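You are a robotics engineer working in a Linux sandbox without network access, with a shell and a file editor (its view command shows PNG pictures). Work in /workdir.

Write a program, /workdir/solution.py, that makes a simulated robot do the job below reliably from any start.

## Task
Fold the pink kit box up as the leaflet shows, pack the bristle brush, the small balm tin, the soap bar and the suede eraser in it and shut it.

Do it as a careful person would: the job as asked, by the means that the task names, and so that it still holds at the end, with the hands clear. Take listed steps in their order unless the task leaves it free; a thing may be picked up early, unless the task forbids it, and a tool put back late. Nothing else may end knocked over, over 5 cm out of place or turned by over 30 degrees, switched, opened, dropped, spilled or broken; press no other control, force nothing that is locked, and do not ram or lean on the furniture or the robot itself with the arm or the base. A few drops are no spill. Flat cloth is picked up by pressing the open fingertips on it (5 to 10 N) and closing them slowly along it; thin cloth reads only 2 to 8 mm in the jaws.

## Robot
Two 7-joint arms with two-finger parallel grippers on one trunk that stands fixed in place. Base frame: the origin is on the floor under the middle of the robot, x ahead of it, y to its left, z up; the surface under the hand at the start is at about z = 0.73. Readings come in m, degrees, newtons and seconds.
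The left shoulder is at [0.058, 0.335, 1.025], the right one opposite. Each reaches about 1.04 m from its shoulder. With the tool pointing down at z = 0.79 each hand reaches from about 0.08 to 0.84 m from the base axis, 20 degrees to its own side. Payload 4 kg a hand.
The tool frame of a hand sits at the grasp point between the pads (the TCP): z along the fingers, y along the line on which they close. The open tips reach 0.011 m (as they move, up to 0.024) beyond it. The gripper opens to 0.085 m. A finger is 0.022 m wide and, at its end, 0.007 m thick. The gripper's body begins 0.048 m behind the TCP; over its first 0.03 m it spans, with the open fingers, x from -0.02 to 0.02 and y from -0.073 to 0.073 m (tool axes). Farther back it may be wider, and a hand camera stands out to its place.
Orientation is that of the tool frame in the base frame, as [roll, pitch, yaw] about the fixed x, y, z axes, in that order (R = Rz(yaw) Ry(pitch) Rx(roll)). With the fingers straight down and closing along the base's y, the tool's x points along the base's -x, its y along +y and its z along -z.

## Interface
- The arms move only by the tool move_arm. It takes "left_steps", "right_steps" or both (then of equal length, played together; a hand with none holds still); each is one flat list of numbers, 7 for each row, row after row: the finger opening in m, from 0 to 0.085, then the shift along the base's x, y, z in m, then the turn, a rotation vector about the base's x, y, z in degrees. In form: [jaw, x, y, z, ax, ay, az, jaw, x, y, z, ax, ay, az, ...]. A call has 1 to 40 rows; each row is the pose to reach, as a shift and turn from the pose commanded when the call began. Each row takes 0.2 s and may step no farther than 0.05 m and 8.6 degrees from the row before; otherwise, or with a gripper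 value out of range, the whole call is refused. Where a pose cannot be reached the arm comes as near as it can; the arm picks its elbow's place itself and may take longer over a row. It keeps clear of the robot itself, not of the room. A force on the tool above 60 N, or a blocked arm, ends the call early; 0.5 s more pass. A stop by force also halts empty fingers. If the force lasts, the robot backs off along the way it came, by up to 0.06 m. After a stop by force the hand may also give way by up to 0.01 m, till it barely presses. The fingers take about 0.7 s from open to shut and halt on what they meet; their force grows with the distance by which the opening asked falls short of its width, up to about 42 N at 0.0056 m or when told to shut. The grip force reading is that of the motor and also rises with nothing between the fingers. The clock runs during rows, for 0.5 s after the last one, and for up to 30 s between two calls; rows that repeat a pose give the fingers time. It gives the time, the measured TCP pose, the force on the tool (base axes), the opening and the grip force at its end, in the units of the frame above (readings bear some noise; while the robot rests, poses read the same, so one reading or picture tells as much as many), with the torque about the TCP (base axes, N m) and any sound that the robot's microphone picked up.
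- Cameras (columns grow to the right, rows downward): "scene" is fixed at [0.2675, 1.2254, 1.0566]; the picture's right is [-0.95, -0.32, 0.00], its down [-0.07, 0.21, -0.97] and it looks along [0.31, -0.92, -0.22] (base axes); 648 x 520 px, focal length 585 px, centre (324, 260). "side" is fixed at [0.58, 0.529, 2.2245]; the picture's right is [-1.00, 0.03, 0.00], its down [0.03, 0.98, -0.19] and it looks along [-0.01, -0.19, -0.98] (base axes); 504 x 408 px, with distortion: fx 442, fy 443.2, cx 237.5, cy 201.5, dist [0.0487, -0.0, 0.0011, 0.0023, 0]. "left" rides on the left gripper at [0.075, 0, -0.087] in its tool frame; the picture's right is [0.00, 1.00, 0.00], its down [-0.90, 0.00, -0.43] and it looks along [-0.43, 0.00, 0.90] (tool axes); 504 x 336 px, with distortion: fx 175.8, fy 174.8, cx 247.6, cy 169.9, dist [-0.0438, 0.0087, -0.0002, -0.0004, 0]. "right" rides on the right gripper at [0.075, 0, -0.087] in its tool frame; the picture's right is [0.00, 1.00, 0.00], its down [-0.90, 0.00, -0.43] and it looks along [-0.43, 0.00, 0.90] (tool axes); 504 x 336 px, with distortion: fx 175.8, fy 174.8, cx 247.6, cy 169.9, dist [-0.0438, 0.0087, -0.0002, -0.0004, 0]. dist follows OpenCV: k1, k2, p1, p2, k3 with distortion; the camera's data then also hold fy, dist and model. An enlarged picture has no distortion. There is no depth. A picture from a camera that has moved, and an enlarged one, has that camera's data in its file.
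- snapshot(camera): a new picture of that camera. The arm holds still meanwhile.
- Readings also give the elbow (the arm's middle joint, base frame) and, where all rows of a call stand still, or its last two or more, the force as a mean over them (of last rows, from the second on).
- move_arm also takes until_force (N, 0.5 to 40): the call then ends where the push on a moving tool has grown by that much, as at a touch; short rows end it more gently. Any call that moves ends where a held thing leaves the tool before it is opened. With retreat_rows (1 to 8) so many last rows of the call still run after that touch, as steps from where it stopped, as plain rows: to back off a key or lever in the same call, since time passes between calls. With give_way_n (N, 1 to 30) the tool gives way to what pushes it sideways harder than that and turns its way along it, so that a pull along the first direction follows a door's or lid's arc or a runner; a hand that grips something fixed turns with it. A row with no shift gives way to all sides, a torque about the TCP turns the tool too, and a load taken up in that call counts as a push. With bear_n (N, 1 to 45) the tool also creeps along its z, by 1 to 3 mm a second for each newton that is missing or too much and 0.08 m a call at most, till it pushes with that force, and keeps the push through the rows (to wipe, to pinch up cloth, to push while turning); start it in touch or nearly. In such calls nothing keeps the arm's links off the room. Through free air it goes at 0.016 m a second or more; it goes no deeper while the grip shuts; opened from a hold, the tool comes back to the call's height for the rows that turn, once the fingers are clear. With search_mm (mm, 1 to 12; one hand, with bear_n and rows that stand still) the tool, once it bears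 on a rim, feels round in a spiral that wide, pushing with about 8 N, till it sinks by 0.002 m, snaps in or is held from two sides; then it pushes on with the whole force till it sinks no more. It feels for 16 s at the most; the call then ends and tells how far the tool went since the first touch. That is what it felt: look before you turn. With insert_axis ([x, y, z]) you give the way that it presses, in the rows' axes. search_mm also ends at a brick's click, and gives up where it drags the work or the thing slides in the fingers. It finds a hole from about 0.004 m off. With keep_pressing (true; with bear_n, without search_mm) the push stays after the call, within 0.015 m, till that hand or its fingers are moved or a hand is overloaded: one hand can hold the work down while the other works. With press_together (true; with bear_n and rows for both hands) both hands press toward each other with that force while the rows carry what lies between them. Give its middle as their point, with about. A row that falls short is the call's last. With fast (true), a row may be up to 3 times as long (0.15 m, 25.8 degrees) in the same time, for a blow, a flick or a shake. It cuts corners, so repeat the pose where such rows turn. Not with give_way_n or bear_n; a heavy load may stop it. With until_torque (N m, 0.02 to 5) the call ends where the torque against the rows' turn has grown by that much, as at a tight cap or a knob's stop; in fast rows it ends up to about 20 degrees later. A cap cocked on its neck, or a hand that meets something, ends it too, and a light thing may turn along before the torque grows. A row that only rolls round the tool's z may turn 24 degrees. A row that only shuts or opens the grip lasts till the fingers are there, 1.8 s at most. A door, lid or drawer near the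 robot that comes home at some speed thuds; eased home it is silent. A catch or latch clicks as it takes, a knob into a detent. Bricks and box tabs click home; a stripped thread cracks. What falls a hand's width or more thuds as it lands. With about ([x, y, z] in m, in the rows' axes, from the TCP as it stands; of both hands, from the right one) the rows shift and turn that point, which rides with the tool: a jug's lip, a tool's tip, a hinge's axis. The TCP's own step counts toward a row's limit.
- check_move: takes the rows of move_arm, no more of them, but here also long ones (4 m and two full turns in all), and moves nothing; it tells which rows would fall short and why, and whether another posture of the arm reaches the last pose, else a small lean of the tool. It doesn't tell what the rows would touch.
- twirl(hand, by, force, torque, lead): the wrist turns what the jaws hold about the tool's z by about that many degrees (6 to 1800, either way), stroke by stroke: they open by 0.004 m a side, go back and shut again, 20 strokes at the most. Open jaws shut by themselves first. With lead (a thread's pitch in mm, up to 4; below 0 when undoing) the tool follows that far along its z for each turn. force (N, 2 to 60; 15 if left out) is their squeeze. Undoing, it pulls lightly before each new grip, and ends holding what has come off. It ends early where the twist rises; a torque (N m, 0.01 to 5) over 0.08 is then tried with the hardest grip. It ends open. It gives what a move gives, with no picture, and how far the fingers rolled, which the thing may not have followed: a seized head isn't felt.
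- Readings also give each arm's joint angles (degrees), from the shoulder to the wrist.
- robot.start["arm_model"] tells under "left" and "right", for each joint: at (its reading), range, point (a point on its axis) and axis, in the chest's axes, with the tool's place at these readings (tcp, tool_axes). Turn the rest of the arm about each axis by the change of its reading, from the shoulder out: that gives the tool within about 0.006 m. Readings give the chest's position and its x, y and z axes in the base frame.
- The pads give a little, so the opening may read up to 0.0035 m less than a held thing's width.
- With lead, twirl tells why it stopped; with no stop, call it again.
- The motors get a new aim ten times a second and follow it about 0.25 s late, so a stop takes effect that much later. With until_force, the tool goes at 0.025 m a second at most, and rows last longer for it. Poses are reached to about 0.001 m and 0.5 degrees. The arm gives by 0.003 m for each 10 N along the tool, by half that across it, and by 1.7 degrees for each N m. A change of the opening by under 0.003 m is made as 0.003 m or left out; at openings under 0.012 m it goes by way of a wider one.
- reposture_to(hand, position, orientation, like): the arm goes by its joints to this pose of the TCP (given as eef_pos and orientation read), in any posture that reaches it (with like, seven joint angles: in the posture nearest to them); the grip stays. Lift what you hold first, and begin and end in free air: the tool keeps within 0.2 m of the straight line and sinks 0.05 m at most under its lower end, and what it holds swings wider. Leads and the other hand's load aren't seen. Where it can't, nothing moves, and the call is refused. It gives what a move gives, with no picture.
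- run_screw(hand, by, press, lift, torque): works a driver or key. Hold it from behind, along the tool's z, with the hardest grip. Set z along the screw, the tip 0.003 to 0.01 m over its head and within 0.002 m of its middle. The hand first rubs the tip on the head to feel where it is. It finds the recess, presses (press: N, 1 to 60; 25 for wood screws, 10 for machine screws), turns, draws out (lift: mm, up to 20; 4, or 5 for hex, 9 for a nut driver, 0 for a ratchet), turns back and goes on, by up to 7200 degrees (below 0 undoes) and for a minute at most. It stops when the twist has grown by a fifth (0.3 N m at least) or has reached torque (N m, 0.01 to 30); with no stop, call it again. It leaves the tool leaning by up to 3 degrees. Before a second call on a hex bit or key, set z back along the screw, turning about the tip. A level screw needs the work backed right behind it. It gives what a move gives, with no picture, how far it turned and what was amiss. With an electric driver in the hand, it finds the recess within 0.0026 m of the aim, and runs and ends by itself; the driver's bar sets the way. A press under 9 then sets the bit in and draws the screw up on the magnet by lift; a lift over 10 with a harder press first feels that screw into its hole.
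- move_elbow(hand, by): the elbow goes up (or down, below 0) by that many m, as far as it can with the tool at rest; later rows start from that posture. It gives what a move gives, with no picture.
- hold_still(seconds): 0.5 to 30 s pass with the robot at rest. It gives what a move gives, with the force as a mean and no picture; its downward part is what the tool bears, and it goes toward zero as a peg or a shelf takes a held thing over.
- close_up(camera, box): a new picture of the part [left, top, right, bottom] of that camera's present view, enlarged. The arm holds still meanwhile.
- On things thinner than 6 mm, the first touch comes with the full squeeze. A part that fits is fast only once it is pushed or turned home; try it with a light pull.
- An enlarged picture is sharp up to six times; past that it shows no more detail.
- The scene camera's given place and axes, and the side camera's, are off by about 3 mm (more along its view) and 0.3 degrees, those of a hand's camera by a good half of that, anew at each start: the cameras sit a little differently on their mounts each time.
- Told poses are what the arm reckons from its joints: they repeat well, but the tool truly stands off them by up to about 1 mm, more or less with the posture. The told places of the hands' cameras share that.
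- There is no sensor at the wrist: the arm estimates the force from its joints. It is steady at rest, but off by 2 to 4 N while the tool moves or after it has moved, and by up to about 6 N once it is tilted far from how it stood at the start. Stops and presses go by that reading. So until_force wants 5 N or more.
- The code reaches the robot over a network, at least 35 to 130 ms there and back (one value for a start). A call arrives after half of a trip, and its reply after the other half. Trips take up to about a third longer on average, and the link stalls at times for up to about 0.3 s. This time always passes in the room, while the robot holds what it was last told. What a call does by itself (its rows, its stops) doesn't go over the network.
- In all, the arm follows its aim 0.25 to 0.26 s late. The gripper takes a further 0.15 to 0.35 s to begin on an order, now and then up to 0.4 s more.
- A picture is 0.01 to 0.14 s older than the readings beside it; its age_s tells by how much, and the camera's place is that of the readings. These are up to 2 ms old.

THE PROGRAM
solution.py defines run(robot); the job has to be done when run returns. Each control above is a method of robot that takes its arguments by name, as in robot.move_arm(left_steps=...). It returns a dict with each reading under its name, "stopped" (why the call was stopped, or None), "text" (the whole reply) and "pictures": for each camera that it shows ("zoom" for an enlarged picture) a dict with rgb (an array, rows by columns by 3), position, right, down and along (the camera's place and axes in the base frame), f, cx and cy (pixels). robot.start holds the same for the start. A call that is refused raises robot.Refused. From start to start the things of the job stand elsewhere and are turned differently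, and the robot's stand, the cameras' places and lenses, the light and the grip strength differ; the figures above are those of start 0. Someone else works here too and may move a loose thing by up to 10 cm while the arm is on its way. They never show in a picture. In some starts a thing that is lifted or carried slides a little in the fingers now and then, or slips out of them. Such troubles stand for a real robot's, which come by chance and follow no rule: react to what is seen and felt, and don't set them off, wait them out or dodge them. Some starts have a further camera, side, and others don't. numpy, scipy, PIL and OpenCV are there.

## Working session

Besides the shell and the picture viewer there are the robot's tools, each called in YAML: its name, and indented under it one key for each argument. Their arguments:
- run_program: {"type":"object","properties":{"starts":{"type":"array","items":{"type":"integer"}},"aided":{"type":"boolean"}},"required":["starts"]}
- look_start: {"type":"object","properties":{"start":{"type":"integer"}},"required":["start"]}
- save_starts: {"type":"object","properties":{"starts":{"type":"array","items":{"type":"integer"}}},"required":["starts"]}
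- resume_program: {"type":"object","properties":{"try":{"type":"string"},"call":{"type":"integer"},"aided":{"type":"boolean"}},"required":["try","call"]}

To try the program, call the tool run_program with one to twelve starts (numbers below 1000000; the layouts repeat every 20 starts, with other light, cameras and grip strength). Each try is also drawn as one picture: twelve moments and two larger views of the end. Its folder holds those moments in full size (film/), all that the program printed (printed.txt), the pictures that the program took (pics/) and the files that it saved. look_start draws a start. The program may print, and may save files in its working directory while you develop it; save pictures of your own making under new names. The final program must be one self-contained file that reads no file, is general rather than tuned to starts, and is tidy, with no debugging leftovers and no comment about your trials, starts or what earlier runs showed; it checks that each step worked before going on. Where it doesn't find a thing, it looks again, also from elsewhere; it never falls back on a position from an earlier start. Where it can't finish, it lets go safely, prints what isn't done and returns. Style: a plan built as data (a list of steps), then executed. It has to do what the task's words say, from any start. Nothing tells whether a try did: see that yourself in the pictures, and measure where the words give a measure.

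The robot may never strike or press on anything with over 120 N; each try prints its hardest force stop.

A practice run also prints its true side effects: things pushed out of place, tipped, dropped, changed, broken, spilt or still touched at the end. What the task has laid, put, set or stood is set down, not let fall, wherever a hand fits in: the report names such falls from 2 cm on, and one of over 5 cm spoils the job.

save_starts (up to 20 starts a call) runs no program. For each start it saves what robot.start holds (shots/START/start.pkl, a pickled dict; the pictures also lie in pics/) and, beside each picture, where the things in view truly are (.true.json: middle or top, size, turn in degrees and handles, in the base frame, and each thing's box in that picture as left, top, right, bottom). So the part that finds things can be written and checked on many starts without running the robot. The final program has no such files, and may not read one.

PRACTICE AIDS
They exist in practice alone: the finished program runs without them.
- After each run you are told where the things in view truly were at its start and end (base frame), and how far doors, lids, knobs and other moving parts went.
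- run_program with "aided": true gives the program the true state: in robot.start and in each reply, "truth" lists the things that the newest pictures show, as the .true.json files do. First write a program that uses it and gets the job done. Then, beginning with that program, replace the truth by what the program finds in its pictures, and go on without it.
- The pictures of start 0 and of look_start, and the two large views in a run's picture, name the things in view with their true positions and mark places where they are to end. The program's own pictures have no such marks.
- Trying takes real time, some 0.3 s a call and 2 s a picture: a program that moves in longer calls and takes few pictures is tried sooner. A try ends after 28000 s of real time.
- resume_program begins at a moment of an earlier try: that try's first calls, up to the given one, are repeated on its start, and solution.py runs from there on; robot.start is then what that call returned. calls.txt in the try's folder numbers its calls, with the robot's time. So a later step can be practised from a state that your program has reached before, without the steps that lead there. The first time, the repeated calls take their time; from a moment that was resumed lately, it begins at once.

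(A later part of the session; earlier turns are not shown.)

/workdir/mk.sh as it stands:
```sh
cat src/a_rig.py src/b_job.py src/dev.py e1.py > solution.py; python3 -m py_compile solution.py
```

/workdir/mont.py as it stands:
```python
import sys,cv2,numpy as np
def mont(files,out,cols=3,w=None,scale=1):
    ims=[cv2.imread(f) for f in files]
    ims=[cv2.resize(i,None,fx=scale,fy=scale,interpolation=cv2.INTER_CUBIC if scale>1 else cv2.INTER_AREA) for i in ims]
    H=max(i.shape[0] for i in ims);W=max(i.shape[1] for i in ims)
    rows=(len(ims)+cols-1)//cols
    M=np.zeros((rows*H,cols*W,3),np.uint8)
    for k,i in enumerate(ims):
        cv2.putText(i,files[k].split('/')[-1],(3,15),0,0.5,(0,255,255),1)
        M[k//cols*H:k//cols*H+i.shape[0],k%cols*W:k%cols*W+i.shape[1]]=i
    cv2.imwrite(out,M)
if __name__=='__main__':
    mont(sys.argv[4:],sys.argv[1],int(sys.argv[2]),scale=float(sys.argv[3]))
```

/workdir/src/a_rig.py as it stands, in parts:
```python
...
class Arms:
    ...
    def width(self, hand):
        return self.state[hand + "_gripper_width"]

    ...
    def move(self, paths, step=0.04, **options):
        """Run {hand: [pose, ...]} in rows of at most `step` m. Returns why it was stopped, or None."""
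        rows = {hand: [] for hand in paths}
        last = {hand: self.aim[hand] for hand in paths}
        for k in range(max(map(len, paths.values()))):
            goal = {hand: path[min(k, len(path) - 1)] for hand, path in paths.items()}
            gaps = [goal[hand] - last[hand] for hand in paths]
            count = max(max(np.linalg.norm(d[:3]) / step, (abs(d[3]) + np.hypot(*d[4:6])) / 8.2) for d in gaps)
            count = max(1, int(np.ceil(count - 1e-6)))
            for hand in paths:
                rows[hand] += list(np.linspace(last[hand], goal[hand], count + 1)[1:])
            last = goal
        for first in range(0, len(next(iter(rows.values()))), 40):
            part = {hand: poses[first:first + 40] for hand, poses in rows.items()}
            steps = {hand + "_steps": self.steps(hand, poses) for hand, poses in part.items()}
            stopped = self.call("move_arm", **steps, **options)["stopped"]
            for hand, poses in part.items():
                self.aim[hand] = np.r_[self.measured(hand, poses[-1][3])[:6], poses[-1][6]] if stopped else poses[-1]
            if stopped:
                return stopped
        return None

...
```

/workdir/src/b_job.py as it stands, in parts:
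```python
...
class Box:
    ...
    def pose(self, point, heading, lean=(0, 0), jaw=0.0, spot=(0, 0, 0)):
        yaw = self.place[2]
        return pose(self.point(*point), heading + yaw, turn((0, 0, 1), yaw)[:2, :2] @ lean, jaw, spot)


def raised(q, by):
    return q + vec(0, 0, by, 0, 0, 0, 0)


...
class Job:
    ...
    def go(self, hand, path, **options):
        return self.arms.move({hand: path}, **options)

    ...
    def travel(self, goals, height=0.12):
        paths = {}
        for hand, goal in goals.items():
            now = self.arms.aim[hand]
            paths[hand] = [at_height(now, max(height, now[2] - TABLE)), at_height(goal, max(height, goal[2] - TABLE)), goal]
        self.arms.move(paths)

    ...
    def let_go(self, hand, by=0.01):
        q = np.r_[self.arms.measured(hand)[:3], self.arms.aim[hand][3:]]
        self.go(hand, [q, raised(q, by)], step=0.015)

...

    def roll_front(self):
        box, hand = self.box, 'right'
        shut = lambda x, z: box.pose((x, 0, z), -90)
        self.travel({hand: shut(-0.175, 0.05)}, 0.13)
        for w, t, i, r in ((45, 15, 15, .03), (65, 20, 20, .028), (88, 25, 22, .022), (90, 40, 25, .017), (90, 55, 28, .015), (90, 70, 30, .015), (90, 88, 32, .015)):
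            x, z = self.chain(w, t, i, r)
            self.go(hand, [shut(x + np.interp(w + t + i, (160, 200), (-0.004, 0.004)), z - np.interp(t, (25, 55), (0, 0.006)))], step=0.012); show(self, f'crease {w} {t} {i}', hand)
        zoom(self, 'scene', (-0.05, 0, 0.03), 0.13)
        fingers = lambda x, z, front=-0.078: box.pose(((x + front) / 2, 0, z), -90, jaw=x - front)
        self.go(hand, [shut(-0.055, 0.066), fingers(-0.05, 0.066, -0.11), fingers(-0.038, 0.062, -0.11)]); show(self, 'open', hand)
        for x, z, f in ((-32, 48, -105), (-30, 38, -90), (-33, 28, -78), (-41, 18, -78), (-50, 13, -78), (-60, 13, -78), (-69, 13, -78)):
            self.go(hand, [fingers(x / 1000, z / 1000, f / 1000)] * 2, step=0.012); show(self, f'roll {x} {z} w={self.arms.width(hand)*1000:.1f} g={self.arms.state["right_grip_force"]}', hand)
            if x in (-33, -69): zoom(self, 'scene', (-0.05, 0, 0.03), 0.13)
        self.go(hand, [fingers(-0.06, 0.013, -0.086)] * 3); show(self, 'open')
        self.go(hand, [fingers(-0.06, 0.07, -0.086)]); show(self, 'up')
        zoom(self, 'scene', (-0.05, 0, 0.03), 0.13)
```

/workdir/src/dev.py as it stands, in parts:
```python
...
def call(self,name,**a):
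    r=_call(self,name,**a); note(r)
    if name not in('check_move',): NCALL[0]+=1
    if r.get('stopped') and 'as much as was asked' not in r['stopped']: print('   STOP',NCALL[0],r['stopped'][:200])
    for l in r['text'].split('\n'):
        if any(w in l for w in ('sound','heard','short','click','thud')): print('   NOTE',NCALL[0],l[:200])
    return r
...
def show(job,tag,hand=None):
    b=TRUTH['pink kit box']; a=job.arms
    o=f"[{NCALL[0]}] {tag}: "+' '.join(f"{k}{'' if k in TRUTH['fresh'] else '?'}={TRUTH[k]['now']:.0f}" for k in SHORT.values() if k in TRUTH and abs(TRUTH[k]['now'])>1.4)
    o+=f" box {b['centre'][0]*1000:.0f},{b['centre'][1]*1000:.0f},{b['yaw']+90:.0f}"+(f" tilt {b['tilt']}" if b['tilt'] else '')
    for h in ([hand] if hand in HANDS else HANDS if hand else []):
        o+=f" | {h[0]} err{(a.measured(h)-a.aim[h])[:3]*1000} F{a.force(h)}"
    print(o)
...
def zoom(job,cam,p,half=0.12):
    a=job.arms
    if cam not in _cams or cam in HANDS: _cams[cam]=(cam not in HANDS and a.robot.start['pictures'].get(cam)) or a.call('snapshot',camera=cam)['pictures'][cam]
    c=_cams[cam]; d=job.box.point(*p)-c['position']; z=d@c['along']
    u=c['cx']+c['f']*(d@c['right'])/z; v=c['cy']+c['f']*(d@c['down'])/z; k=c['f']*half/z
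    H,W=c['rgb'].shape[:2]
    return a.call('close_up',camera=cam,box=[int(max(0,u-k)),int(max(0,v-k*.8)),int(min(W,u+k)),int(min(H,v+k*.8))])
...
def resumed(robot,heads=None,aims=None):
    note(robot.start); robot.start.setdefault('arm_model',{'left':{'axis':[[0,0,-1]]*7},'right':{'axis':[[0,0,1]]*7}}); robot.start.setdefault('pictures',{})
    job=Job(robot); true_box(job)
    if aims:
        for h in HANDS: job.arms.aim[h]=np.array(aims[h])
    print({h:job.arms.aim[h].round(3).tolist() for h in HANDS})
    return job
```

View /workdir/v/a.png

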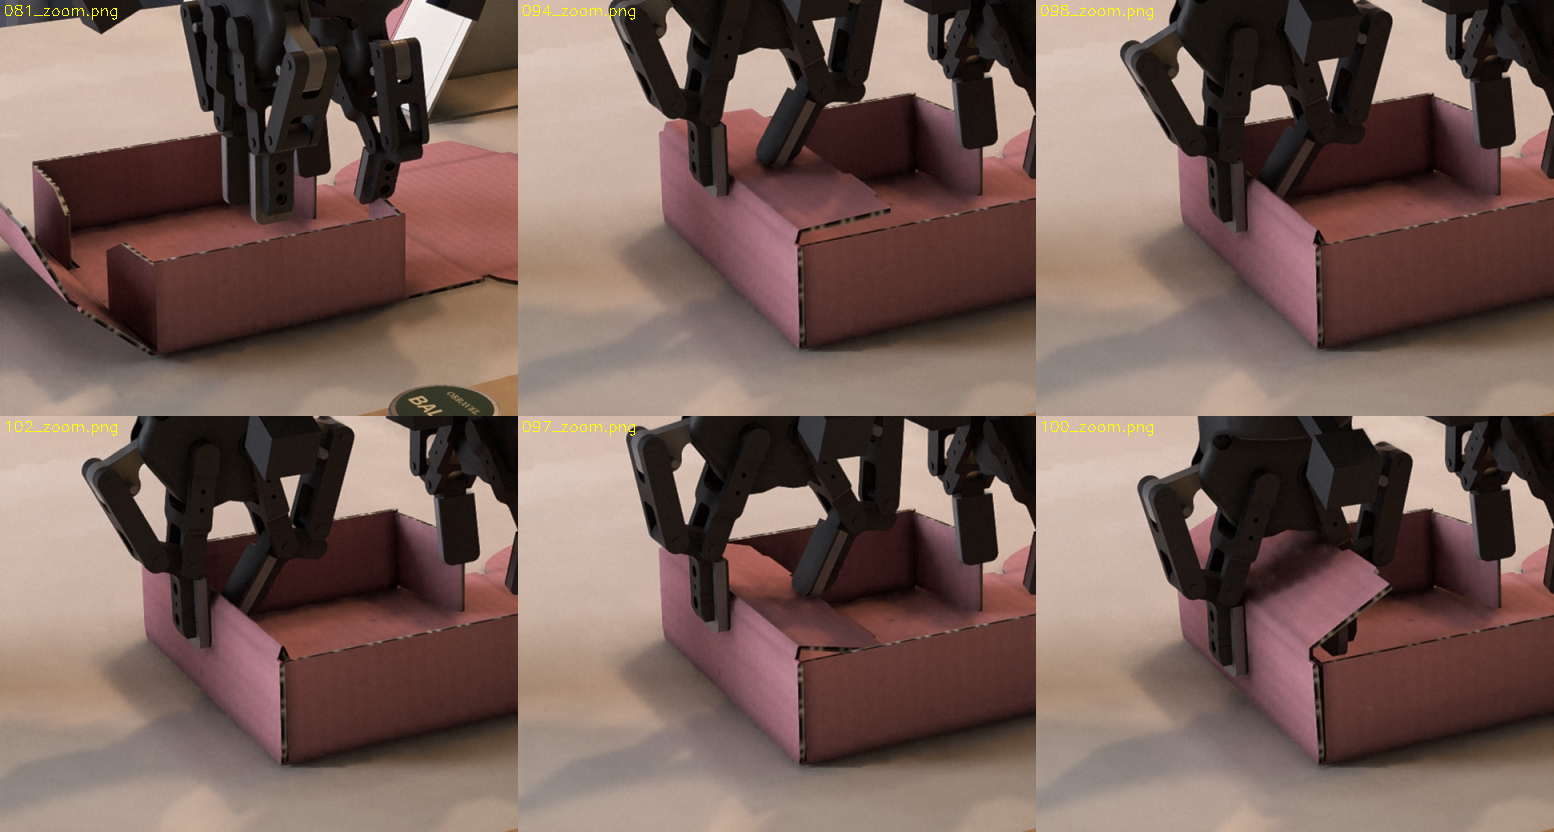

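```bash
cd /workdir && python3 - <<'E'
s=open('src/b_job.py').read()
i=s.index("    def roll_front(self):")
s=s[:i]+'''    def roll_front(self):
        box, hand = self.box, 'right'
        shut = lambda x, z: box.pose((x, 0, z), -90)
        self.travel({hand: shut(-0.175, 0.06)}, 0.13)
        for x, z in ((-100, 66), (-81, 67), (-73, 63), (-67, 59), (-63, 53), (-60, 48), (-57, 42)):
            self.go(hand, [shut(x / 1000, z / 1000)], step=0.012); show(self, f'crease {x} {z}', hand)
        zoom(self, 'scene', (-0.05, 0, 0.03), 0.13)
        fingers = lambda x, z, front=-0.078: box.pose(((x + front) / 2, 0, z), -90, jaw=x - front)
        self.go(hand, [shut(-0.055, 0.066), fingers(-0.05, 0.066, -0.11), fingers(-0.038, 0.062, -0.11)]); show(self, 'open', hand)
        for x, z, f in ((-32, 48, -105), (-30, 38, -90), (-33, 28, -78), (-41, 18, -78), (-50, 13, -78), (-60, 13, -78), (-69, 13, -78)):
            self.go(hand, [fingers(x / 1000, z / 1000, f / 1000)] * 2, step=0.012); show(self, f'roll {x} {z} w={self.arms.width(hand)*1000:.1f} g={self.arms.state["right_grip_force"]}', hand)
            if x in (-33, -50, -69): zoom(self, 'scene', (-0.05, 0, 0.03), 0.13)
        self.go(hand, [fingers(-0.06, 0.013, -0.086)] * 3); show(self, 'open')
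        self.go(hand, [fingers(-0.06, 0.07, -0.086)]); show(self, 'up')
        zoom(self, 'scene', (-0.05, 0, 0.03), 0.13)
'''
open('src/b_job.py','w').write(s)
import pickle,os
print(os.listdir('runs/023_start19'))
E
cat > e1.py <<'E'
def run(robot):
    job=resumed(robot)
    job.roll_front()
E
sh mk.sh
```

```text
['film', 'calls.txt', 'solution.py', 'printed.txt', 'pics', 'film.png']
```

resume_program:
  try: "023_start19"
  call: 63
  aided: true

```text
start 19: the program ran to its end; ended at 153 s after 24 calls; force stops 0; side effects: ck box inner is still touched; ck box right back ear is still touched; ck box left back ear is still touched; picture: runs/026_start19/film.png
truly, at the start (base frame, m): pink kit box middle [0.435, 0.155, 0.731], turned -90.0 degrees; bristle brush middle [0.505, -0.16, 0.749], turned -90.0 degrees; pink kit box inside top [0.437, 0.155, 0.733], turned -90.0 degrees; small balm tin middle [0.43, -0.095, 0.748], turned -90.0 degrees; soap bar middle [0.425, -0.188, 0.748], turned -86.0 degrees; suede eraser middle [0.352, -0.13, 0.747], turned -95.0 degrees; goods board middle [0.43, -0.14, 0.734], turned -90.0 degrees; pink kit box front wall middle [0.334, 0.155, 0.731], turned to -0.0 degrees (shut 90.0, open 0.0); pink kit box back wall middle [0.537, 0.155, 0.731], turned to -0.0 degrees (shut 90.0, open 0.0); pink kit box right side middle [0.435, 0.039, 0.731], turned to 0.0 degrees (shut 90.0, open 0.0); pink kit box left side middle [0.435, 0.271, 0.731], turned to 0.0 degrees (shut 90.0, open 0.0); pink kit box wall top middle [0.306, 0.155, 0.731], turned to -0.0 degrees (shut 90.0, open 0.0); pink kit box right back ear middle [0.536, 0.039, 0.731], turned to 0.0 degrees (shut 90.0, open 0.0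); pink kit box right front ear middle [0.333, 0.039, 0.731], turned to -0.0 degrees (shut 90.0, open 0.0); pink kit box inner wall middle [0.279, 0.155, 0.731], turned to 0.0 degrees (shut 90.0, open 0.0); pink kit box left front ear middle [0.333, 0.271, 0.731], turned to -0.0 degrees (shut 90.0, open 0.0)
truly, at the end (base frame, m): pink kit box middle [0.434, 0.161, 0.731], turned -90.0 degrees; bristle brush middle [0.505, -0.16, 0.749], turned -90.0 degrees; pink kit box inside top [0.436, 0.161, 0.733], turned -90.0 degrees; small balm tin middle [0.43, -0.095, 0.748], turned -90.0 degrees; soap bar middle [0.425, -0.188, 0.748], turned -86.0 degrees; suede eraser middle [0.352, -0.13, 0.747], turned -95.0 degrees; pink kit box inner wall middle [0.351, 0.16, 0.794], turned to 30.3 degrees (shut 90.0, open 0.0); pink kit box back wall middle [0.536, 0.161, 0.731], turned to 0.0 degrees (shut 90.0, open 0.0); pink kit box wall top middle [0.331, 0.16, 0.775], turned to 53.4 degrees (shut 90.0, open 0.0); pink kit box right back ear middle [0.515, 0.096, 0.756], turned to 74.6 degrees (shut 90.0, open 0.0); pink kit box front wall middle [0.344, 0.16, 0.752], turned to 55.5 degrees (shut 90.0, open 0.0); pink kit box left back ear middle [0.515, 0.226, 0.756], turned to 73.2 degrees (shut 90.0, open 0.0); pink kit box right front ear middle [0.36, 0.098, 0.756], turned to 87.5 degrees (shut 90.0, open 0.0); pink kit box left front ear middle [0.36, 0.223, 0.756], turned to 87.3 degrees (shut 90.0, open 0.0); pink kit box lid middle [0.632, 0.161, 0.732], turned to -0.0 degrees (shut 90.0, open 0.0); pink kit box right side middle [0.435, 0.069, 0.756], turned to 89.9 degrees (shut 90.0, open 0.0)
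truly, parts that move: pink kit box front wall turns from 90 (shut) to 0 (open) degrees: -0 at the start, -0.1 to 90.6 on the way, 55.5 at the end; pink kit box back wall turns from 90 (shut) to 0 (open) degrees: -0 at the start, -0 to 0.6 on the way, 0 at the end; pink kit box right side turns from 90 (shut) to 0 (open) degrees: 0 at the start, 0 to 92 on the way, 89.9 at the end; pink kit box left side turns from 90 (shut) to 0 (open) degrees: 0 at the start, 0 to 92 on the way, 90.1 at the end; pink kit box wall top turns from 90 (shut) to 0 (open) degrees: -0 at the start, -0 to 73.4 on the way, 53.4 at the end; pink kit box right back ear turns from 90 (shut) to 0 (open) degrees: 0 at the start, 0 to 83.5 on the way, 74.6 at the end; pink kit box right front ear turns from 90 (shut) to 0 (open) degrees: -0 at the start, -0 to 95.6 on the way, 87.5 at the end; pink kit box inner wall turns from 90 (shut) to 0 (open) degrees: 0 at the start, 0 to 48.9 on the way, 30.3 at the end
6: sL?=92 sR=92 feL=89 feR=89 beL=76 beR=78 fw=74 top=3 in=26 box 435,160,0 | r err[-0.3  0.3  0.9] F[-3.2 -0.4  0.4]
[3] crease -81 67: sL?=92 sR=92 feL=90 feR=90 beL=76 beR=78 fw=87 top=5 in=27 box 436,160,0 | r err[-0.7  0.1  0.9] F[-2.5  1.7  0.8]
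[4] crease -73 63: sL?=92 sR=92 feL=90 feR=90 beL=76 beR=78 fw=90 top=9 in=34 box 436,160,0 | r err[-2.   0.3  1.5] F[-4.   1.4  2.9]
[5] crease -67 59: sL?=92 sR=92 feL=90 feR=90 beL=76 beR=78 fw=90 top=14 in=38 box 436,161,0 | r err[-4.5  0.4  3.4] F[-8.  -1.7  5.4]
[6] crease -63 53: sL?=92 sR=92 feL=90 feR=90 beL=76 beR=78 fw=91 top=38 in=41 box 436,161,0 | r err[-3.4  0.9  5. ] F[-7.5 -1.1  8.9]
[7] crease -60 48: sL=92 sR=92 feL=90 feR=90 beL=76 beR=78 fw=91 top=55 in=37 box 436,161,0 | r err[-2.2  1.7  7.3] F[-5.1 -0.6 11. ]
[8] crease -57 42: sL=92 sR=92 feL=90 feR=90 beL=76 beR=78 fw=90 top=68 in=38 box 436,161,0 | r err[0.3 2.6 9.1] F[-3.6  0.  14.2]
   NOTE 11 right hand out of reach, approached as far as the arm can: row 1 (row 1: the arm would meet the other arm; short by 0.014 m and 0.0 degrees)
[11] open: sL=92 sR=92 feL=90 feR=90 beL=76 beR=78 fw=90 top=56 in=32 box 436,161,0 | r err[18.3  1.5  2.1] F[-1.9  2.   4.3]
[12] roll -32 48 w=75.2 g=1.9: sL=92 sR=92 feL=90 feR=90 beL=76 beR=78 fw=77 top=52 in=30 box 436,161,0 | r err[18.9  1.1  2. ] F[-2.3  3.   5. ]
[13] roll -30 38 w=64.0 g=2.4: sL=92 sR=92 feL=90 feR=90 beL=76 beR=78 fw=90 top=62 in=32 box 436,161,0 | r err[17.9  1.1  1.7] F[-3.4  1.1  5. ]
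[14] roll -33 28 w=48.4 g=1.8: sL=92 sR=92 feL=90 feR=90 beL=76 beR=78 fw=90 top=68 in=38 box 436,161,0 | r err[19.   0.6  2.4] F[-1.4  1.3  5.1]
[16] roll -41 18 w=41.2 g=1.3: sL=92 sR=92 feL=90 feR=90 beL=76 beR=78 fw=90 top=68 in=42 box 436,161,0 | r err[20.5  0.5  3.1] F[-2.   0.8  5. ]
[17] roll -50 13 w=35.2 g=20.3: sL=92 sR=92 feL=90 feR=90 beL=76 beR=78 fw=90 top=68 in=44 box 436,161,0 | r err[26.4  0.5  6.7] F[5.7 0.2 8.7]
[19] roll -60 13 w=35.2 g=19.5: sL=92 sR=92 feL=90 feR=90 beL=76 beR=78 fw=86 top=70 in=46 box 436,161,0 | r err[27.6  0.4  6.3] F[ 8.4 -1.   8.6]
[20] roll -69 13 w=34.4 g=16.2: sL=92 sR=92 feL=89 feR=89 beL=75 beR=77 fw=80 top=72 in=49 box 435,161,0 | r err[26.5  0.4  6.3] F[7.7 0.1 8.5]
   STOP 22 stopped in row 3 (right hand): the held thing left the tool; the commanded pose is now the measured one
[22] open: sL=90 sR=90 feL=89 feR=89 beL=74 beR=75 fw=78 top=73 in=45 box 435,161,0
[23] up: sL?=90 sR=90 feL=87 feR=88 beL=73 beR=75 fw=56 top=53 in=30 box 434,161,0
```

```bash
cd /workdir && python3 - <<'E'
s=open('src/b_job.py').read()
s=s.replace("shut = lambda x, z: box.pose((x, 0, z), -90)","shut = lambda x, z: box.pose((x, 0, z + 0.002), -90, (0, -12))")
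s=s.replace("box.pose(((x + front) / 2, 0, z), -90, jaw=x - front)","box.pose(((x + front) / 2, 0, z + 0.002), -90, (0, -12), jaw=x - front)")
s=s.replace("for x, z in ((-100, 66), (-81, 67), (-73, 63), (-67, 59), (-63, 53), (-60, 48), (-57, 42)):","for x, z in ((-81, 67), (-67, 59), (-63, 53), (-60, 48), (-57, 42), (-57, 36)):")
open('src/b_job.py','w').write(s)
s=open('src/dev.py').read()
s=s.replace("    for l in r['text'].split('\\n'):","    if 'out of reach' in r['text']: print(r['text'][:700], r['stopped'])\n    for l in r['text'].split('\\n'):")
open('src/dev.py','w').write(s)
s=open('src/a_rig.py').read()
s=s.replace('''            stopped = self.call("move_arm", **steps, **options)["stopped"]
''','''            reply = self.call("move_arm", **steps, **options)
            stopped = reply["stopped"] or ("out of reach" if "out of reach" in reply["text"] else None)
''')
open('src/a_rig.py','w').write(s)
E
sh mk.sh
```

```text
(no output)
```

resume_program:
  try: "023_start19"
  call: 63
  aided: true

```text
start 19: the program ran to its end; ended at 152 s after 23 calls; force stops 0; side effects: ck box front is still touched; ck box inner is still touched; ck box right back ear is still touched; ck box left back ear is still touched; picture: runs/027_start19/film.png
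truly, at the start (base frame, m): pink kit box middle [0.435, 0.155, 0.731], turned -90.0 degrees; bristle brush middle [0.505, -0.16, 0.749], turned -90.0 degrees; pink kit box inside top [0.437, 0.155, 0.733], turned -90.0 degrees; small balm tin middle [0.43, -0.095, 0.748], turned -90.0 degrees; soap bar middle [0.425, -0.188, 0.748], turned -86.0 degrees; suede eraser middle [0.352, -0.13, 0.747], turned -95.0 degrees; goods board middle [0.43, -0.14, 0.734], turned -90.0 degrees; pink kit box front wall middle [0.334, 0.155, 0.731], turned to -0.0 degrees (shut 90.0, open 0.0); pink kit box back wall middle [0.537, 0.155, 0.731], turned to -0.0 degrees (shut 90.0, open 0.0); pink kit box right side middle [0.435, 0.039, 0.731], turned to 0.0 degrees (shut 90.0, open 0.0); pink kit box left side middle [0.435, 0.271, 0.731], turned to 0.0 degrees (shut 90.0, open 0.0); pink kit box wall top middle [0.306, 0.155, 0.731], turned to -0.0 degrees (shut 90.0, open 0.0); pink kit box right back ear middle [0.536, 0.039, 0.731], turned to 0.0 degrees (shut 90.0, open 0.0); pink kit box right front ear middle [0.333, 0.039, 0.731], turned to -0.0 degrees (shut 90.0, open 0.0); pink kit box inner wall middle [0.279, 0.155, 0.731], turned to 0.0 degrees (shut 90.0, open 0.0); pink kit box left front ear middle [0.333, 0.271, 0.731], turned to -0.0 degrees (shut 90.0, open 0.0)
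truly, at the end (base frame, m): pink kit box middle [0.42, 0.162, 0.75], turned -91.0 degrees; bristle brush middle [0.505, -0.16, 0.749], turned -90.0 degrees; pink kit box inside top [0.422, 0.162, 0.751], turned -91.0 degrees; small balm tin middle [0.43, -0.095, 0.748], turned -90.0 degrees; soap bar middle [0.425, -0.188, 0.748], turned -86.0 degrees; suede eraser middle [0.352, -0.13, 0.747], turned -95.0 degrees; pink kit box wall top middle [0.355, 0.163, 0.817], turned to 56.7 degrees (shut 90.0, open 0.0); pink kit box inner wall middle [0.374, 0.163, 0.8], turned to 75.0 degrees (shut 90.0, open 0.0); pink kit box front wall middle [0.349, 0.163, 0.791], turned to 85.0 degrees (shut 90.0, open 0.0); pink kit box back wall middle [0.52, 0.16, 0.732], turned to 10.8 degrees (shut 90.0, open 0.0); pink kit box right front ear middle [0.353, 0.1, 0.791], turned to 89.1 degrees (shut 90.0, open 0.0); pink kit box right back ear middle [0.507, 0.092, 0.756], turned to 64.8 degrees (shut 90.0, open 0.0); pink kit box left back ear middle [0.51, 0.228, 0.756], turned to 64.2 degrees (shut 90.0, open 0.0); pink kit box left front ear middle [0.355, 0.226, 0.792], turned to 89.1 degrees (shut 90.0, open 0.0); pink kit box lid middle [0.616, 0.158, 0.731], turned to 1.9 degrees (shut 90.0, open 0.0); pink kit box right side middle [0.424, 0.069, 0.774], turned to 87.5 degrees (shut 90.0, open 0.0)
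truly, parts that move: pink kit box front wall turns from 90 (shut) to 0 (open) degrees: -0 at the start, -0 to 90.6 on the way, 85 at the end; pink kit box back wall turns from 90 (shut) to 0 (open) degrees: -0 at the start, -0 to 10.8 on the way, 10.8 at the end; pink kit box right side turns from 90 (shut) to 0 (open) degrees: 0 at the start, 0 to 92 on the way, 87.5 at the end; pink kit box left side turns from 90 (shut) to 0 (open) degrees: 0 at the start, 0 to 91.9 on the way, 89 at the end; pink kit box wall top turns from 90 (shut) to 0 (open) degrees: -0 at the start, -0 to 79.7 on the way, 56.7 at the end; pink kit box right back ear turns from 90 (shut) to 0 (open) degrees: 0 at the start, 0 to 78.7 on the way, 64.8 at the end; pink kit box right front ear turns from 90 (shut) to 0 (open) degrees: -0 at the start, -0 to 90 on the way, 89.1 at the end; pink kit box inner wall turns from 90 (shut) to 0 (open) degrees: 0 at the start, 0 to 107.1 on the way, 75 at the end
{'left': [0.519, 0.152, 0.776, -0.01, -0.8, 1.4, 0.085], 'right': [0.42, 0.067, 0.824, 179.9, 0.0, 0.0, 0.025]}
[2] crease -81 67: sL?=92 sR=92 feL=90 feR=90 beL=75 beR=77 fw=88 top=5 in=26 box 435,160,0 tilt 1 | r err[ 0.2  0.  -0.6] F[-3.1 -1.5  0.2]
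[3] crease -67 59: sL?=92 sR=92 feL=90 feR=90 beL=76 beR=78 fw=90 top=14 in=38 box 436,160,0 | r err[-5.8  0.3  2.3] F[-10.   -1.8   5.9]
[4] crease -63 53: sL?=92 sR=92 feL=90 feR=90 beL=78 beR=79 fw=91 top=28 in=38 box 437,162,-1 | r err[-5.6  2.5  6.2] F[-8.6 -0.5 11.2]
[5] crease -60 48: sL?=92 sR=92 feL=90 feR=90 beL=78 beR=79 fw=91 top=58 in=34 box 437,162,-1 | r err[-2.4  3.1  7.4] F[-5.9 -1.1  9.7]
[6] crease -57 42: sL=92 sR=92 feL=90 feR=90 beL=78 beR=79 fw=90 top=67 in=37 box 437,162,-1 | r err[-0.2  3.9  9.8] F[-3.2 -0.3 14.7]
[7] crease -57 36: sL=92 sR=92 feL=90 feR=90 beL=78 beR=79 fw=90 top=69 in=46 box 437,162,-1 | r err[ 2.1  4.2 12.6] F[-1.2 -0.7 18.2]
[10] open: sL?=92 sR=92 feL=90 feR=90 beL=78 beR=79 fw=90 top=51 in=31 box 437,162,-1 | r err[-0.4  0.6 -0.6] F[-2.5 -1.   1.3]
[11] roll -32 48 w=72.0 g=0.6: sL?=92 sR=92 feL=90 feR=90 beL=78 beR=79 fw=90 top=63 in=37 box 437,162,-1 | r err[ 0.   0.4 -0.4] F[-3.6  0.2  1.9]
[12] roll -30 38 w=60.4 g=0.9: sL=92 sR=92 feL=90 feR=90 beL=78 beR=79 fw=90 top=67 in=45 box 437,162,-1 | r err[-0.6  0.1  0.3] F[-2.  -2.3  3.6]
[13] roll -33 28 w=43.2 g=0.8: sL=92 sR=92 feL=90 feR=90 beL=78 beR=79 fw=90 top=68 in=56 box 437,162,-1 | r err[0.9 0.4 1.9] F[-0.9 -1.1  3.7]
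   STOP 15 stopped in row 2 (right hand): the held thing left the tool; the commanded pose is now the measured one
[15] roll -41 18 w=35.6 g=1.2: sL=90 sR=90 feL=90 feR=90 beL=77 beR=78 fw=89 top=70 in=72 box 437,162,-1 | r err[0. 0. 0.] F[-1.1  0.7  0.9]
[16] roll -50 13 w=26.4 g=2.3: sL=89 sR=90 feL=90 feR=90 beL=77 beR=78 fw=89 top=80 in=76 box 437,162,-1 | r err[ 0.7 -0.1  0.3] F[-1.2 -0.4  1.6]
[18] roll -60 13 w=21.2 g=2.8: sL=89 sR=90 feL=90 feR=90 beL=74 beR=75 fw=89 top=71 in=92 box 436,162,-1 | r err[1.6 0.4 0.5] F[-0.4  1.7 -0.2]
[19] roll -69 13 w=11.6 g=8.3: sL?=89 sR=90 feL=90 feR=90 beL=74 beR=75 fw=90 top=70 in=107 box 436,162,-1 | r err[ 1.7 -0.3  0.3] F[1.4 0.1 1.5]
[21] open: sL?=89 sR=91 feL=90 feR=90 beL=70 beR=69 fw=88 top=69 in=92 box 431,162,-1
[22] up: sL?=89 sR=88 feL=89 feR=89 beL=64 beR=65 fw=85 top=57 in=75 bw=11 lid=2 box 420,162,-1 tilt 13
```

```bash
cd /workdir && python3 mont.py v/a.png 3 0.9 runs/027_start19/pics/*zoom.png
```

```text
(no output)
```

View /workdir/v/a.png

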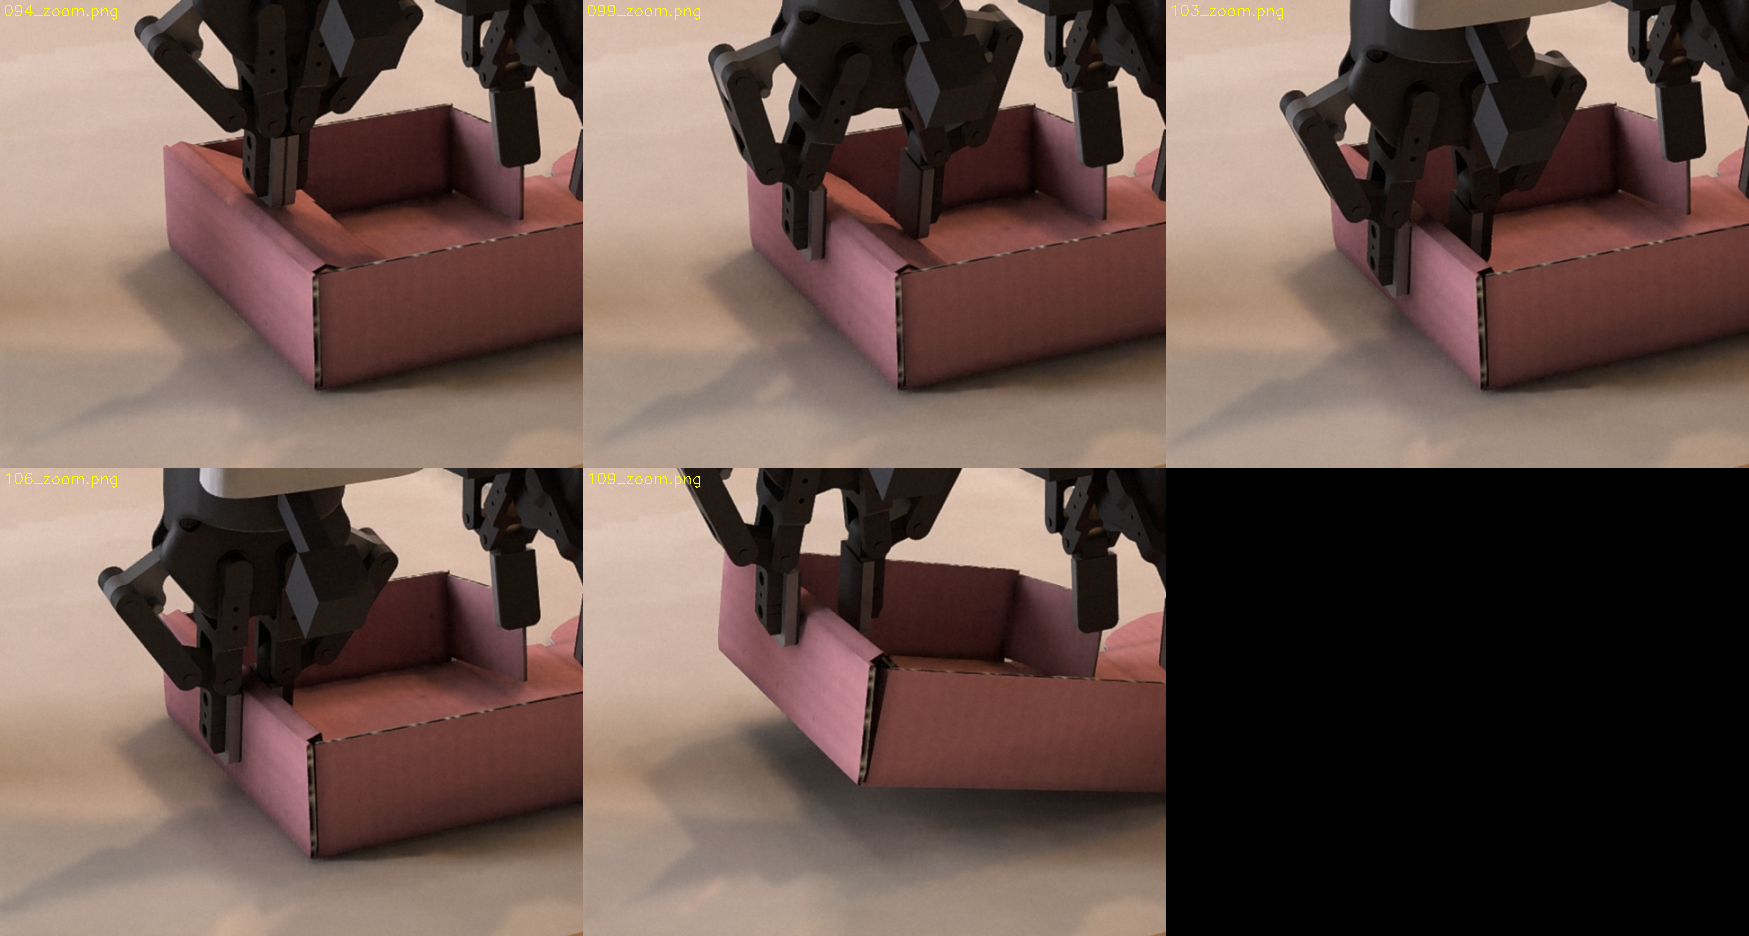

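```bash
cd /workdir && tail -26 runs/027_start19/calls.txt; python3 -c "
import pickle;a=pickle.load(open('runs/027_start19/aims.pkl','rb'))
for k,v in list(a.items())[-5:]: print(k,v)"
```

```text
61 121.8 s move_arm
62 122.5 s move_arm
63 124.8 s move_arm
64 133.0 s move_arm
65 135.1 s move_arm
66 136.1 s move_arm
67 136.8 s move_arm
68 137.6 s move_arm
69 138.4 s move_arm
70 139.1 s move_arm
71 139.2 s snapshot
72 139.3 s close_up
73 140.9 s move_arm
74 142.1 s move_arm
75 143.0 s move_arm
76 144.0 s move_arm
77 144.0 s close_up
78 145.5 s move_arm
79 147.0 s move_arm
80 147.0 s close_up
81 148.6 s move_arm
82 149.6 s move_arm
83 149.6 s close_up
84 151.2 s move_arm
85 152.3 s move_arm
86 152.3 s close_up
147.0 {'left': [0.519, 0.1523, 0.7761, -0.009774488905492262, -0.7998407761527667, 1.4000454833257574, 0.085], 'right': [0.3716, 0.15523750787015214, 0.7683466898921322, -90.0, 0.0, -12.0, 0.027999999999999997]}
148.6 {'left': [0.519, 0.1523, 0.7761, -0.009774488905492262, -0.7998407761527667, 1.4000454833257574, 0.085], 'right': [0.3666, 0.1551283312422893, 0.768860325542827, -90.0, 0.0, -12.0, 0.018000000000000002]}
149.6 {'left': [0.519, 0.1523, 0.7761, -0.009774488905492262, -0.7998407761527667, 1.4000454833257574, 0.085], 'right': [0.3621, 0.15510797163943713, 0.7689561099434223, -90.0, 0.0, -12.0, 0.008999999999999994]}
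151.2 {'left': [0.519, 0.1523, 0.7761, -0.009774488905492262, -0.7998407761527667, 1.4000454833257574, 0.085], 'right': [0.3626, 0.15520829577392511, 0.7684841219996028, -90.0, 0.0, -12.0, 0.025999999999999995]}
152.3 {'left': [0.519, 0.1523, 0.7761, -0.009774488905492262, -0.7998407761527667, 1.4000454833257574, 0.085], 'right': [0.3626, 0.15520829577392511, 0.8254841219996029, -90.0, 0.0, -12.0, 0.025999999999999995]}
```

```bash
cd /workdir && cat > e1.py <<'E'
def run(robot):
    job=resumed(robot,aims={'left': [0.519, 0.1523, 0.7761, -0.009774488905492262, -0.7998407761527667, 1.4000454833257574, 0.085], 'right': [0.3621, 0.15510797163943713, 0.7689561099434223, -90.0, 0.0, -12.0, 0.009]})
    a=job.arms; show(job,'start','both')
    q=a.aim['right'].copy()
    for j in (0.006,0.0):
        q[6]=j; job.go('right',[q,q,q]); show(job,f'jaw {j} w={a.width("right")} g={a.state["right_grip_force"]}','both')
    zoom(job, 'scene', (-0.07, -0.06, 0.03), 0.06)
    for d in (0.003,0.006,0.009):
        job.go('right',[raised(q,-d)]); show(job,f'down {d} w={a.width("right")} g={a.state["right_grip_force"]}','both')
    zoom(job, 'scene', (-0.07, -0.06, 0.03), 0.06)
    q=raised(q,-0.003); q[6]=0.02
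    job.go('right',[q,q,q]); show(job,'open','both')
E
sh mk.sh
```

```text
(no output)
```

resume_program:
  try: "027_start19"
  call: 82
  aided: true

```text
start 19: the program ran to its end; ended at 162 s after 9 calls; force stops 0; side effects: ck box right back ear is still touched; ck box left back ear is still touched; picture: runs/028_start19/film.png
truly, at the start (base frame, m): pink kit box middle [0.435, 0.155, 0.731], turned -90.0 degrees; bristle brush middle [0.505, -0.16, 0.749], turned -90.0 degrees; pink kit box inside top [0.437, 0.155, 0.733], turned -90.0 degrees; small balm tin middle [0.43, -0.095, 0.748], turned -90.0 degrees; soap bar middle [0.425, -0.188, 0.748], turned -86.0 degrees; suede eraser middle [0.352, -0.13, 0.747], turned -95.0 degrees; goods board middle [0.43, -0.14, 0.734], turned -90.0 degrees; pink kit box front wall middle [0.334, 0.155, 0.731], turned to -0.0 degrees (shut 90.0, open 0.0); pink kit box back wall middle [0.537, 0.155, 0.731], turned to -0.0 degrees (shut 90.0, open 0.0); pink kit box right side middle [0.435, 0.039, 0.731], turned to 0.0 degrees (shut 90.0, open 0.0); pink kit box left side middle [0.435, 0.271, 0.731], turned to 0.0 degrees (shut 90.0, open 0.0); pink kit box wall top middle [0.306, 0.155, 0.731], turned to -0.0 degrees (shut 90.0, open 0.0); pink kit box right back ear middle [0.536, 0.039, 0.731], turned to 0.0 degrees (shut 90.0, open 0.0); pink kit box right front ear middle [0.333, 0.039, 0.731], turned to -0.0 degrees (shut 90.0, open 0.0); pink kit box inner wall middle [0.279, 0.155, 0.731], turned to 0.0 degrees (shut 90.0, open 0.0); pink kit box left front ear middle [0.333, 0.271, 0.731], turned to -0.0 degrees (shut 90.0, open 0.0)
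truly, at the end (base frame, m): pink kit box middle [0.436, 0.162, 0.731], turned -91.0 degrees; bristle brush middle [0.505, -0.16, 0.749], turned -90.0 degrees; pink kit box inside top [0.437, 0.162, 0.733], turned -91.0 degrees; small balm tin middle [0.43, -0.095, 0.748], turned -90.0 degrees; soap bar middle [0.425, -0.188, 0.748], turned -86.0 degrees; suede eraser middle [0.352, -0.13, 0.747], turned -95.0 degrees; pink kit box inner wall middle [0.366, 0.163, 0.759], turned to 107.4 degrees (shut 90.0, open 0.0); pink kit box front wall middle [0.359, 0.163, 0.756], turned to 89.8 degrees (shut 90.0, open 0.0); pink kit box wall top middle [0.362, 0.163, 0.782], turned to 71.3 degrees (shut 90.0, open 0.0); pink kit box back wall middle [0.537, 0.16, 0.731], turned to 0.0 degrees (shut 90.0, open 0.0); pink kit box right front ear middle [0.361, 0.1, 0.756], turned to 89.6 degrees (shut 90.0, open 0.0); pink kit box right back ear middle [0.515, 0.095, 0.756], turned to 74.5 degrees (shut 90.0, open 0.0); pink kit box left front ear middle [0.363, 0.225, 0.757], turned to 89.6 degrees (shut 90.0, open 0.0); pink kit box left back ear middle [0.518, 0.226, 0.756], turned to 73.5 degrees (shut 90.0, open 0.0); pink kit box right side middle [0.434, 0.07, 0.756], turned to 90.0 degrees (shut 90.0, open 0.0); pink kit box lid middle [0.633, 0.159, 0.731], turned to -0.0 degrees (shut 90.0, open 0.0)
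truly, parts that move: pink kit box front wall turns from 90 (shut) to 0 (open) degrees: -0 at the start, -0 to 90.6 on the way, 89.8 at the end; pink kit box back wall turns from 90 (shut) to 0 (open) degrees: -0 at the start, -0 to 0.6 on the way, 0 at the end; pink kit box right side turns from 90 (shut) to 0 (open) degrees: 0 at the start, 0 to 92 on the way, 90 at the end; pink kit box left side turns from 90 (shut) to 0 (open) degrees: 0 at the start, 0 to 91.9 on the way, 89 at the end; pink kit box wall top turns from 90 (shut) to 0 (open) degrees: -0 at the start, -0 to 79.7 on the way, 71.3 at the end; pink kit box right back ear turns from 90 (shut) to 0 (open) degrees: 0 at the start, 0 to 78.7 on the way, 74.5 at the end; pink kit box right front ear turns from 90 (shut) to 0 (open) degrees: -0 at the start, -0 to 90 on the way, 89.6 at the end; pink kit box inner wall turns from 90 (shut) to 0 (open) degrees: 0 at the start, 0 to 109.8 on the way, 107.4 at the end
{'left': [0.519, 0.152, 0.776, -0.01, -0.8, 1.4, 0.085], 'right': [0.362, 0.155, 0.769, -90.0, 0.0, -12.0, 0.009]}
[0] start: sR=90 feL=90 feR=90 beL=74 beR=75 fw=90 top=70 in=107 box 436,162,-1 | l err[0.9 0.7 2.3] F[0.6 0.8 6.5] | r err[ 1.9 -0.1  0.3] F[1.4 0.1 1.5]
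[1] jaw 0.006 w=0.0096 g=12.0: sR=90 feL=90 feR=90 beL=74 beR=74 fw=90 top=70 in=110 box 436,162,-1 | l err[0.8 0.8 2.3] F[0.6 0.9 6.7] | r err[ 0.3 -0.4  0. ] F[-0.2 -1.1  2.6]
[2] jaw 0.0 w=0.0096 g=12.1: sR=90 feL=90 feR=90 beL=74 beR=74 fw=90 top=70 in=110 box 436,162,-1 | l err[0.8 0.8 2.3] F[0.6 1.  6.6] | r err[ 0.2 -0.4  0. ] F[-0.3 -1.1  2.6]
[5] down 0.003 w=0.0096 g=11.7: sR=90 feL=90 feR=90 beL=74 beR=74 fw=90 top=70 in=110 box 436,162,-1 | l err[0.8 0.8 2.3] F[0.7 1.  6.5] | r err[ 0.2 -0.5  3. ] F[-1.1 -2.1  7.4]
[6] down 0.006 w=0.0096 g=11.6: sR=90 feL=90 feR=90 beL=74 beR=74 fw=90 top=70 in=110 box 436,162,-1 | l err[0.8 0.8 2.3] F[0.8 0.9 6.3] | r err[ 0.3 -0.5  5.8] F[-2.4 -4.2 12.2]
[7] down 0.009 w=0.0096 g=36.2: sR=90 feL=90 feR=90 beL=74 beR=74 fw=90 top=71 in=109 box 436,162,-1 | l err[0.8 0.8 2.4] F[0.8 1.  6.3] | r err[0.5 0.3 6.4] F[-1.8 -2.5 12.1]
[9] open: sR=90 feL=90 feR=90 beL=74 beR=74 fw=90 top=71 in=107 box 436,162,-1 | l err[0.8 0.8 2.3] F[0.6 1.  6.5] | r err[ 0.   0.3 -0.7] F[ 0.2  0.1 -0.6]
```

```bash
cd /workdir && tail -3 runs/028_start19/calls.txt; python3 -c "
import pickle;a=pickle.load(open('runs/028_start19/aims.pkl','rb'))
for k,v in list(a.items())[-1:]: print(k,v)"; cat > e1.py <<'E'
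def run(robot):
    job=resumed(robot,aims={'left': [0.519, 0.1523, 0.7761, -0.009774488905492262, -0.7998407761527667, 1.4000454833257574, 0.085], 'right': [0.3621, 0.15510797163943713, 0.7659561099434223, -90.0, 0.0, -12.0, 0.02]})
    a=job.arms; show(job,'start','both'); box=job.box
    job.go('right',[raised(a.aim['right'],0.055)]); show(job,'up','both')
    top=lambda z: box.pose((-0.072,0,z),-90,(0,-12))
    job.go('right',[top(0.068),top(0.068),top(0.06)]); show(job,'over','right')
    zoom(job, 'scene', (-0.07, -0.06, 0.03), 0.06)
    for z in (0.053,0.050,0.047,0.044,0.041,0.038,0.035):
        job.go('right',[top(z)]); show(job,f'press {z}','right'); print({k:v for k,v in a.state.items() if 'sound' in k})
    print(a.state['text'][:1500])
    job.go('right',[top(0.08)]); show(job,'up','right')
    job.let_go('left',0.04); show(job,'free','right')
    zoom(job, 'scene', (-0.07, -0.06, 0.03), 0.06)
    zoom(job, 'scene', (0, 0, 0.03), 0.15)
E
sh mk.sh
```

```text
89 160.0 s move_arm
90 160.1 s close_up
91 161.7 s move_arm
161.7 {'left': [0.519, 0.1523, 0.7761, -0.009774488905492262, -0.7998407761527667, 1.4000454833257574, 0.085], 'right': [0.3621, 0.15510797163943713, 0.7659561099434223, -90.0, 0.0, -12.0, 0.02]}
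```

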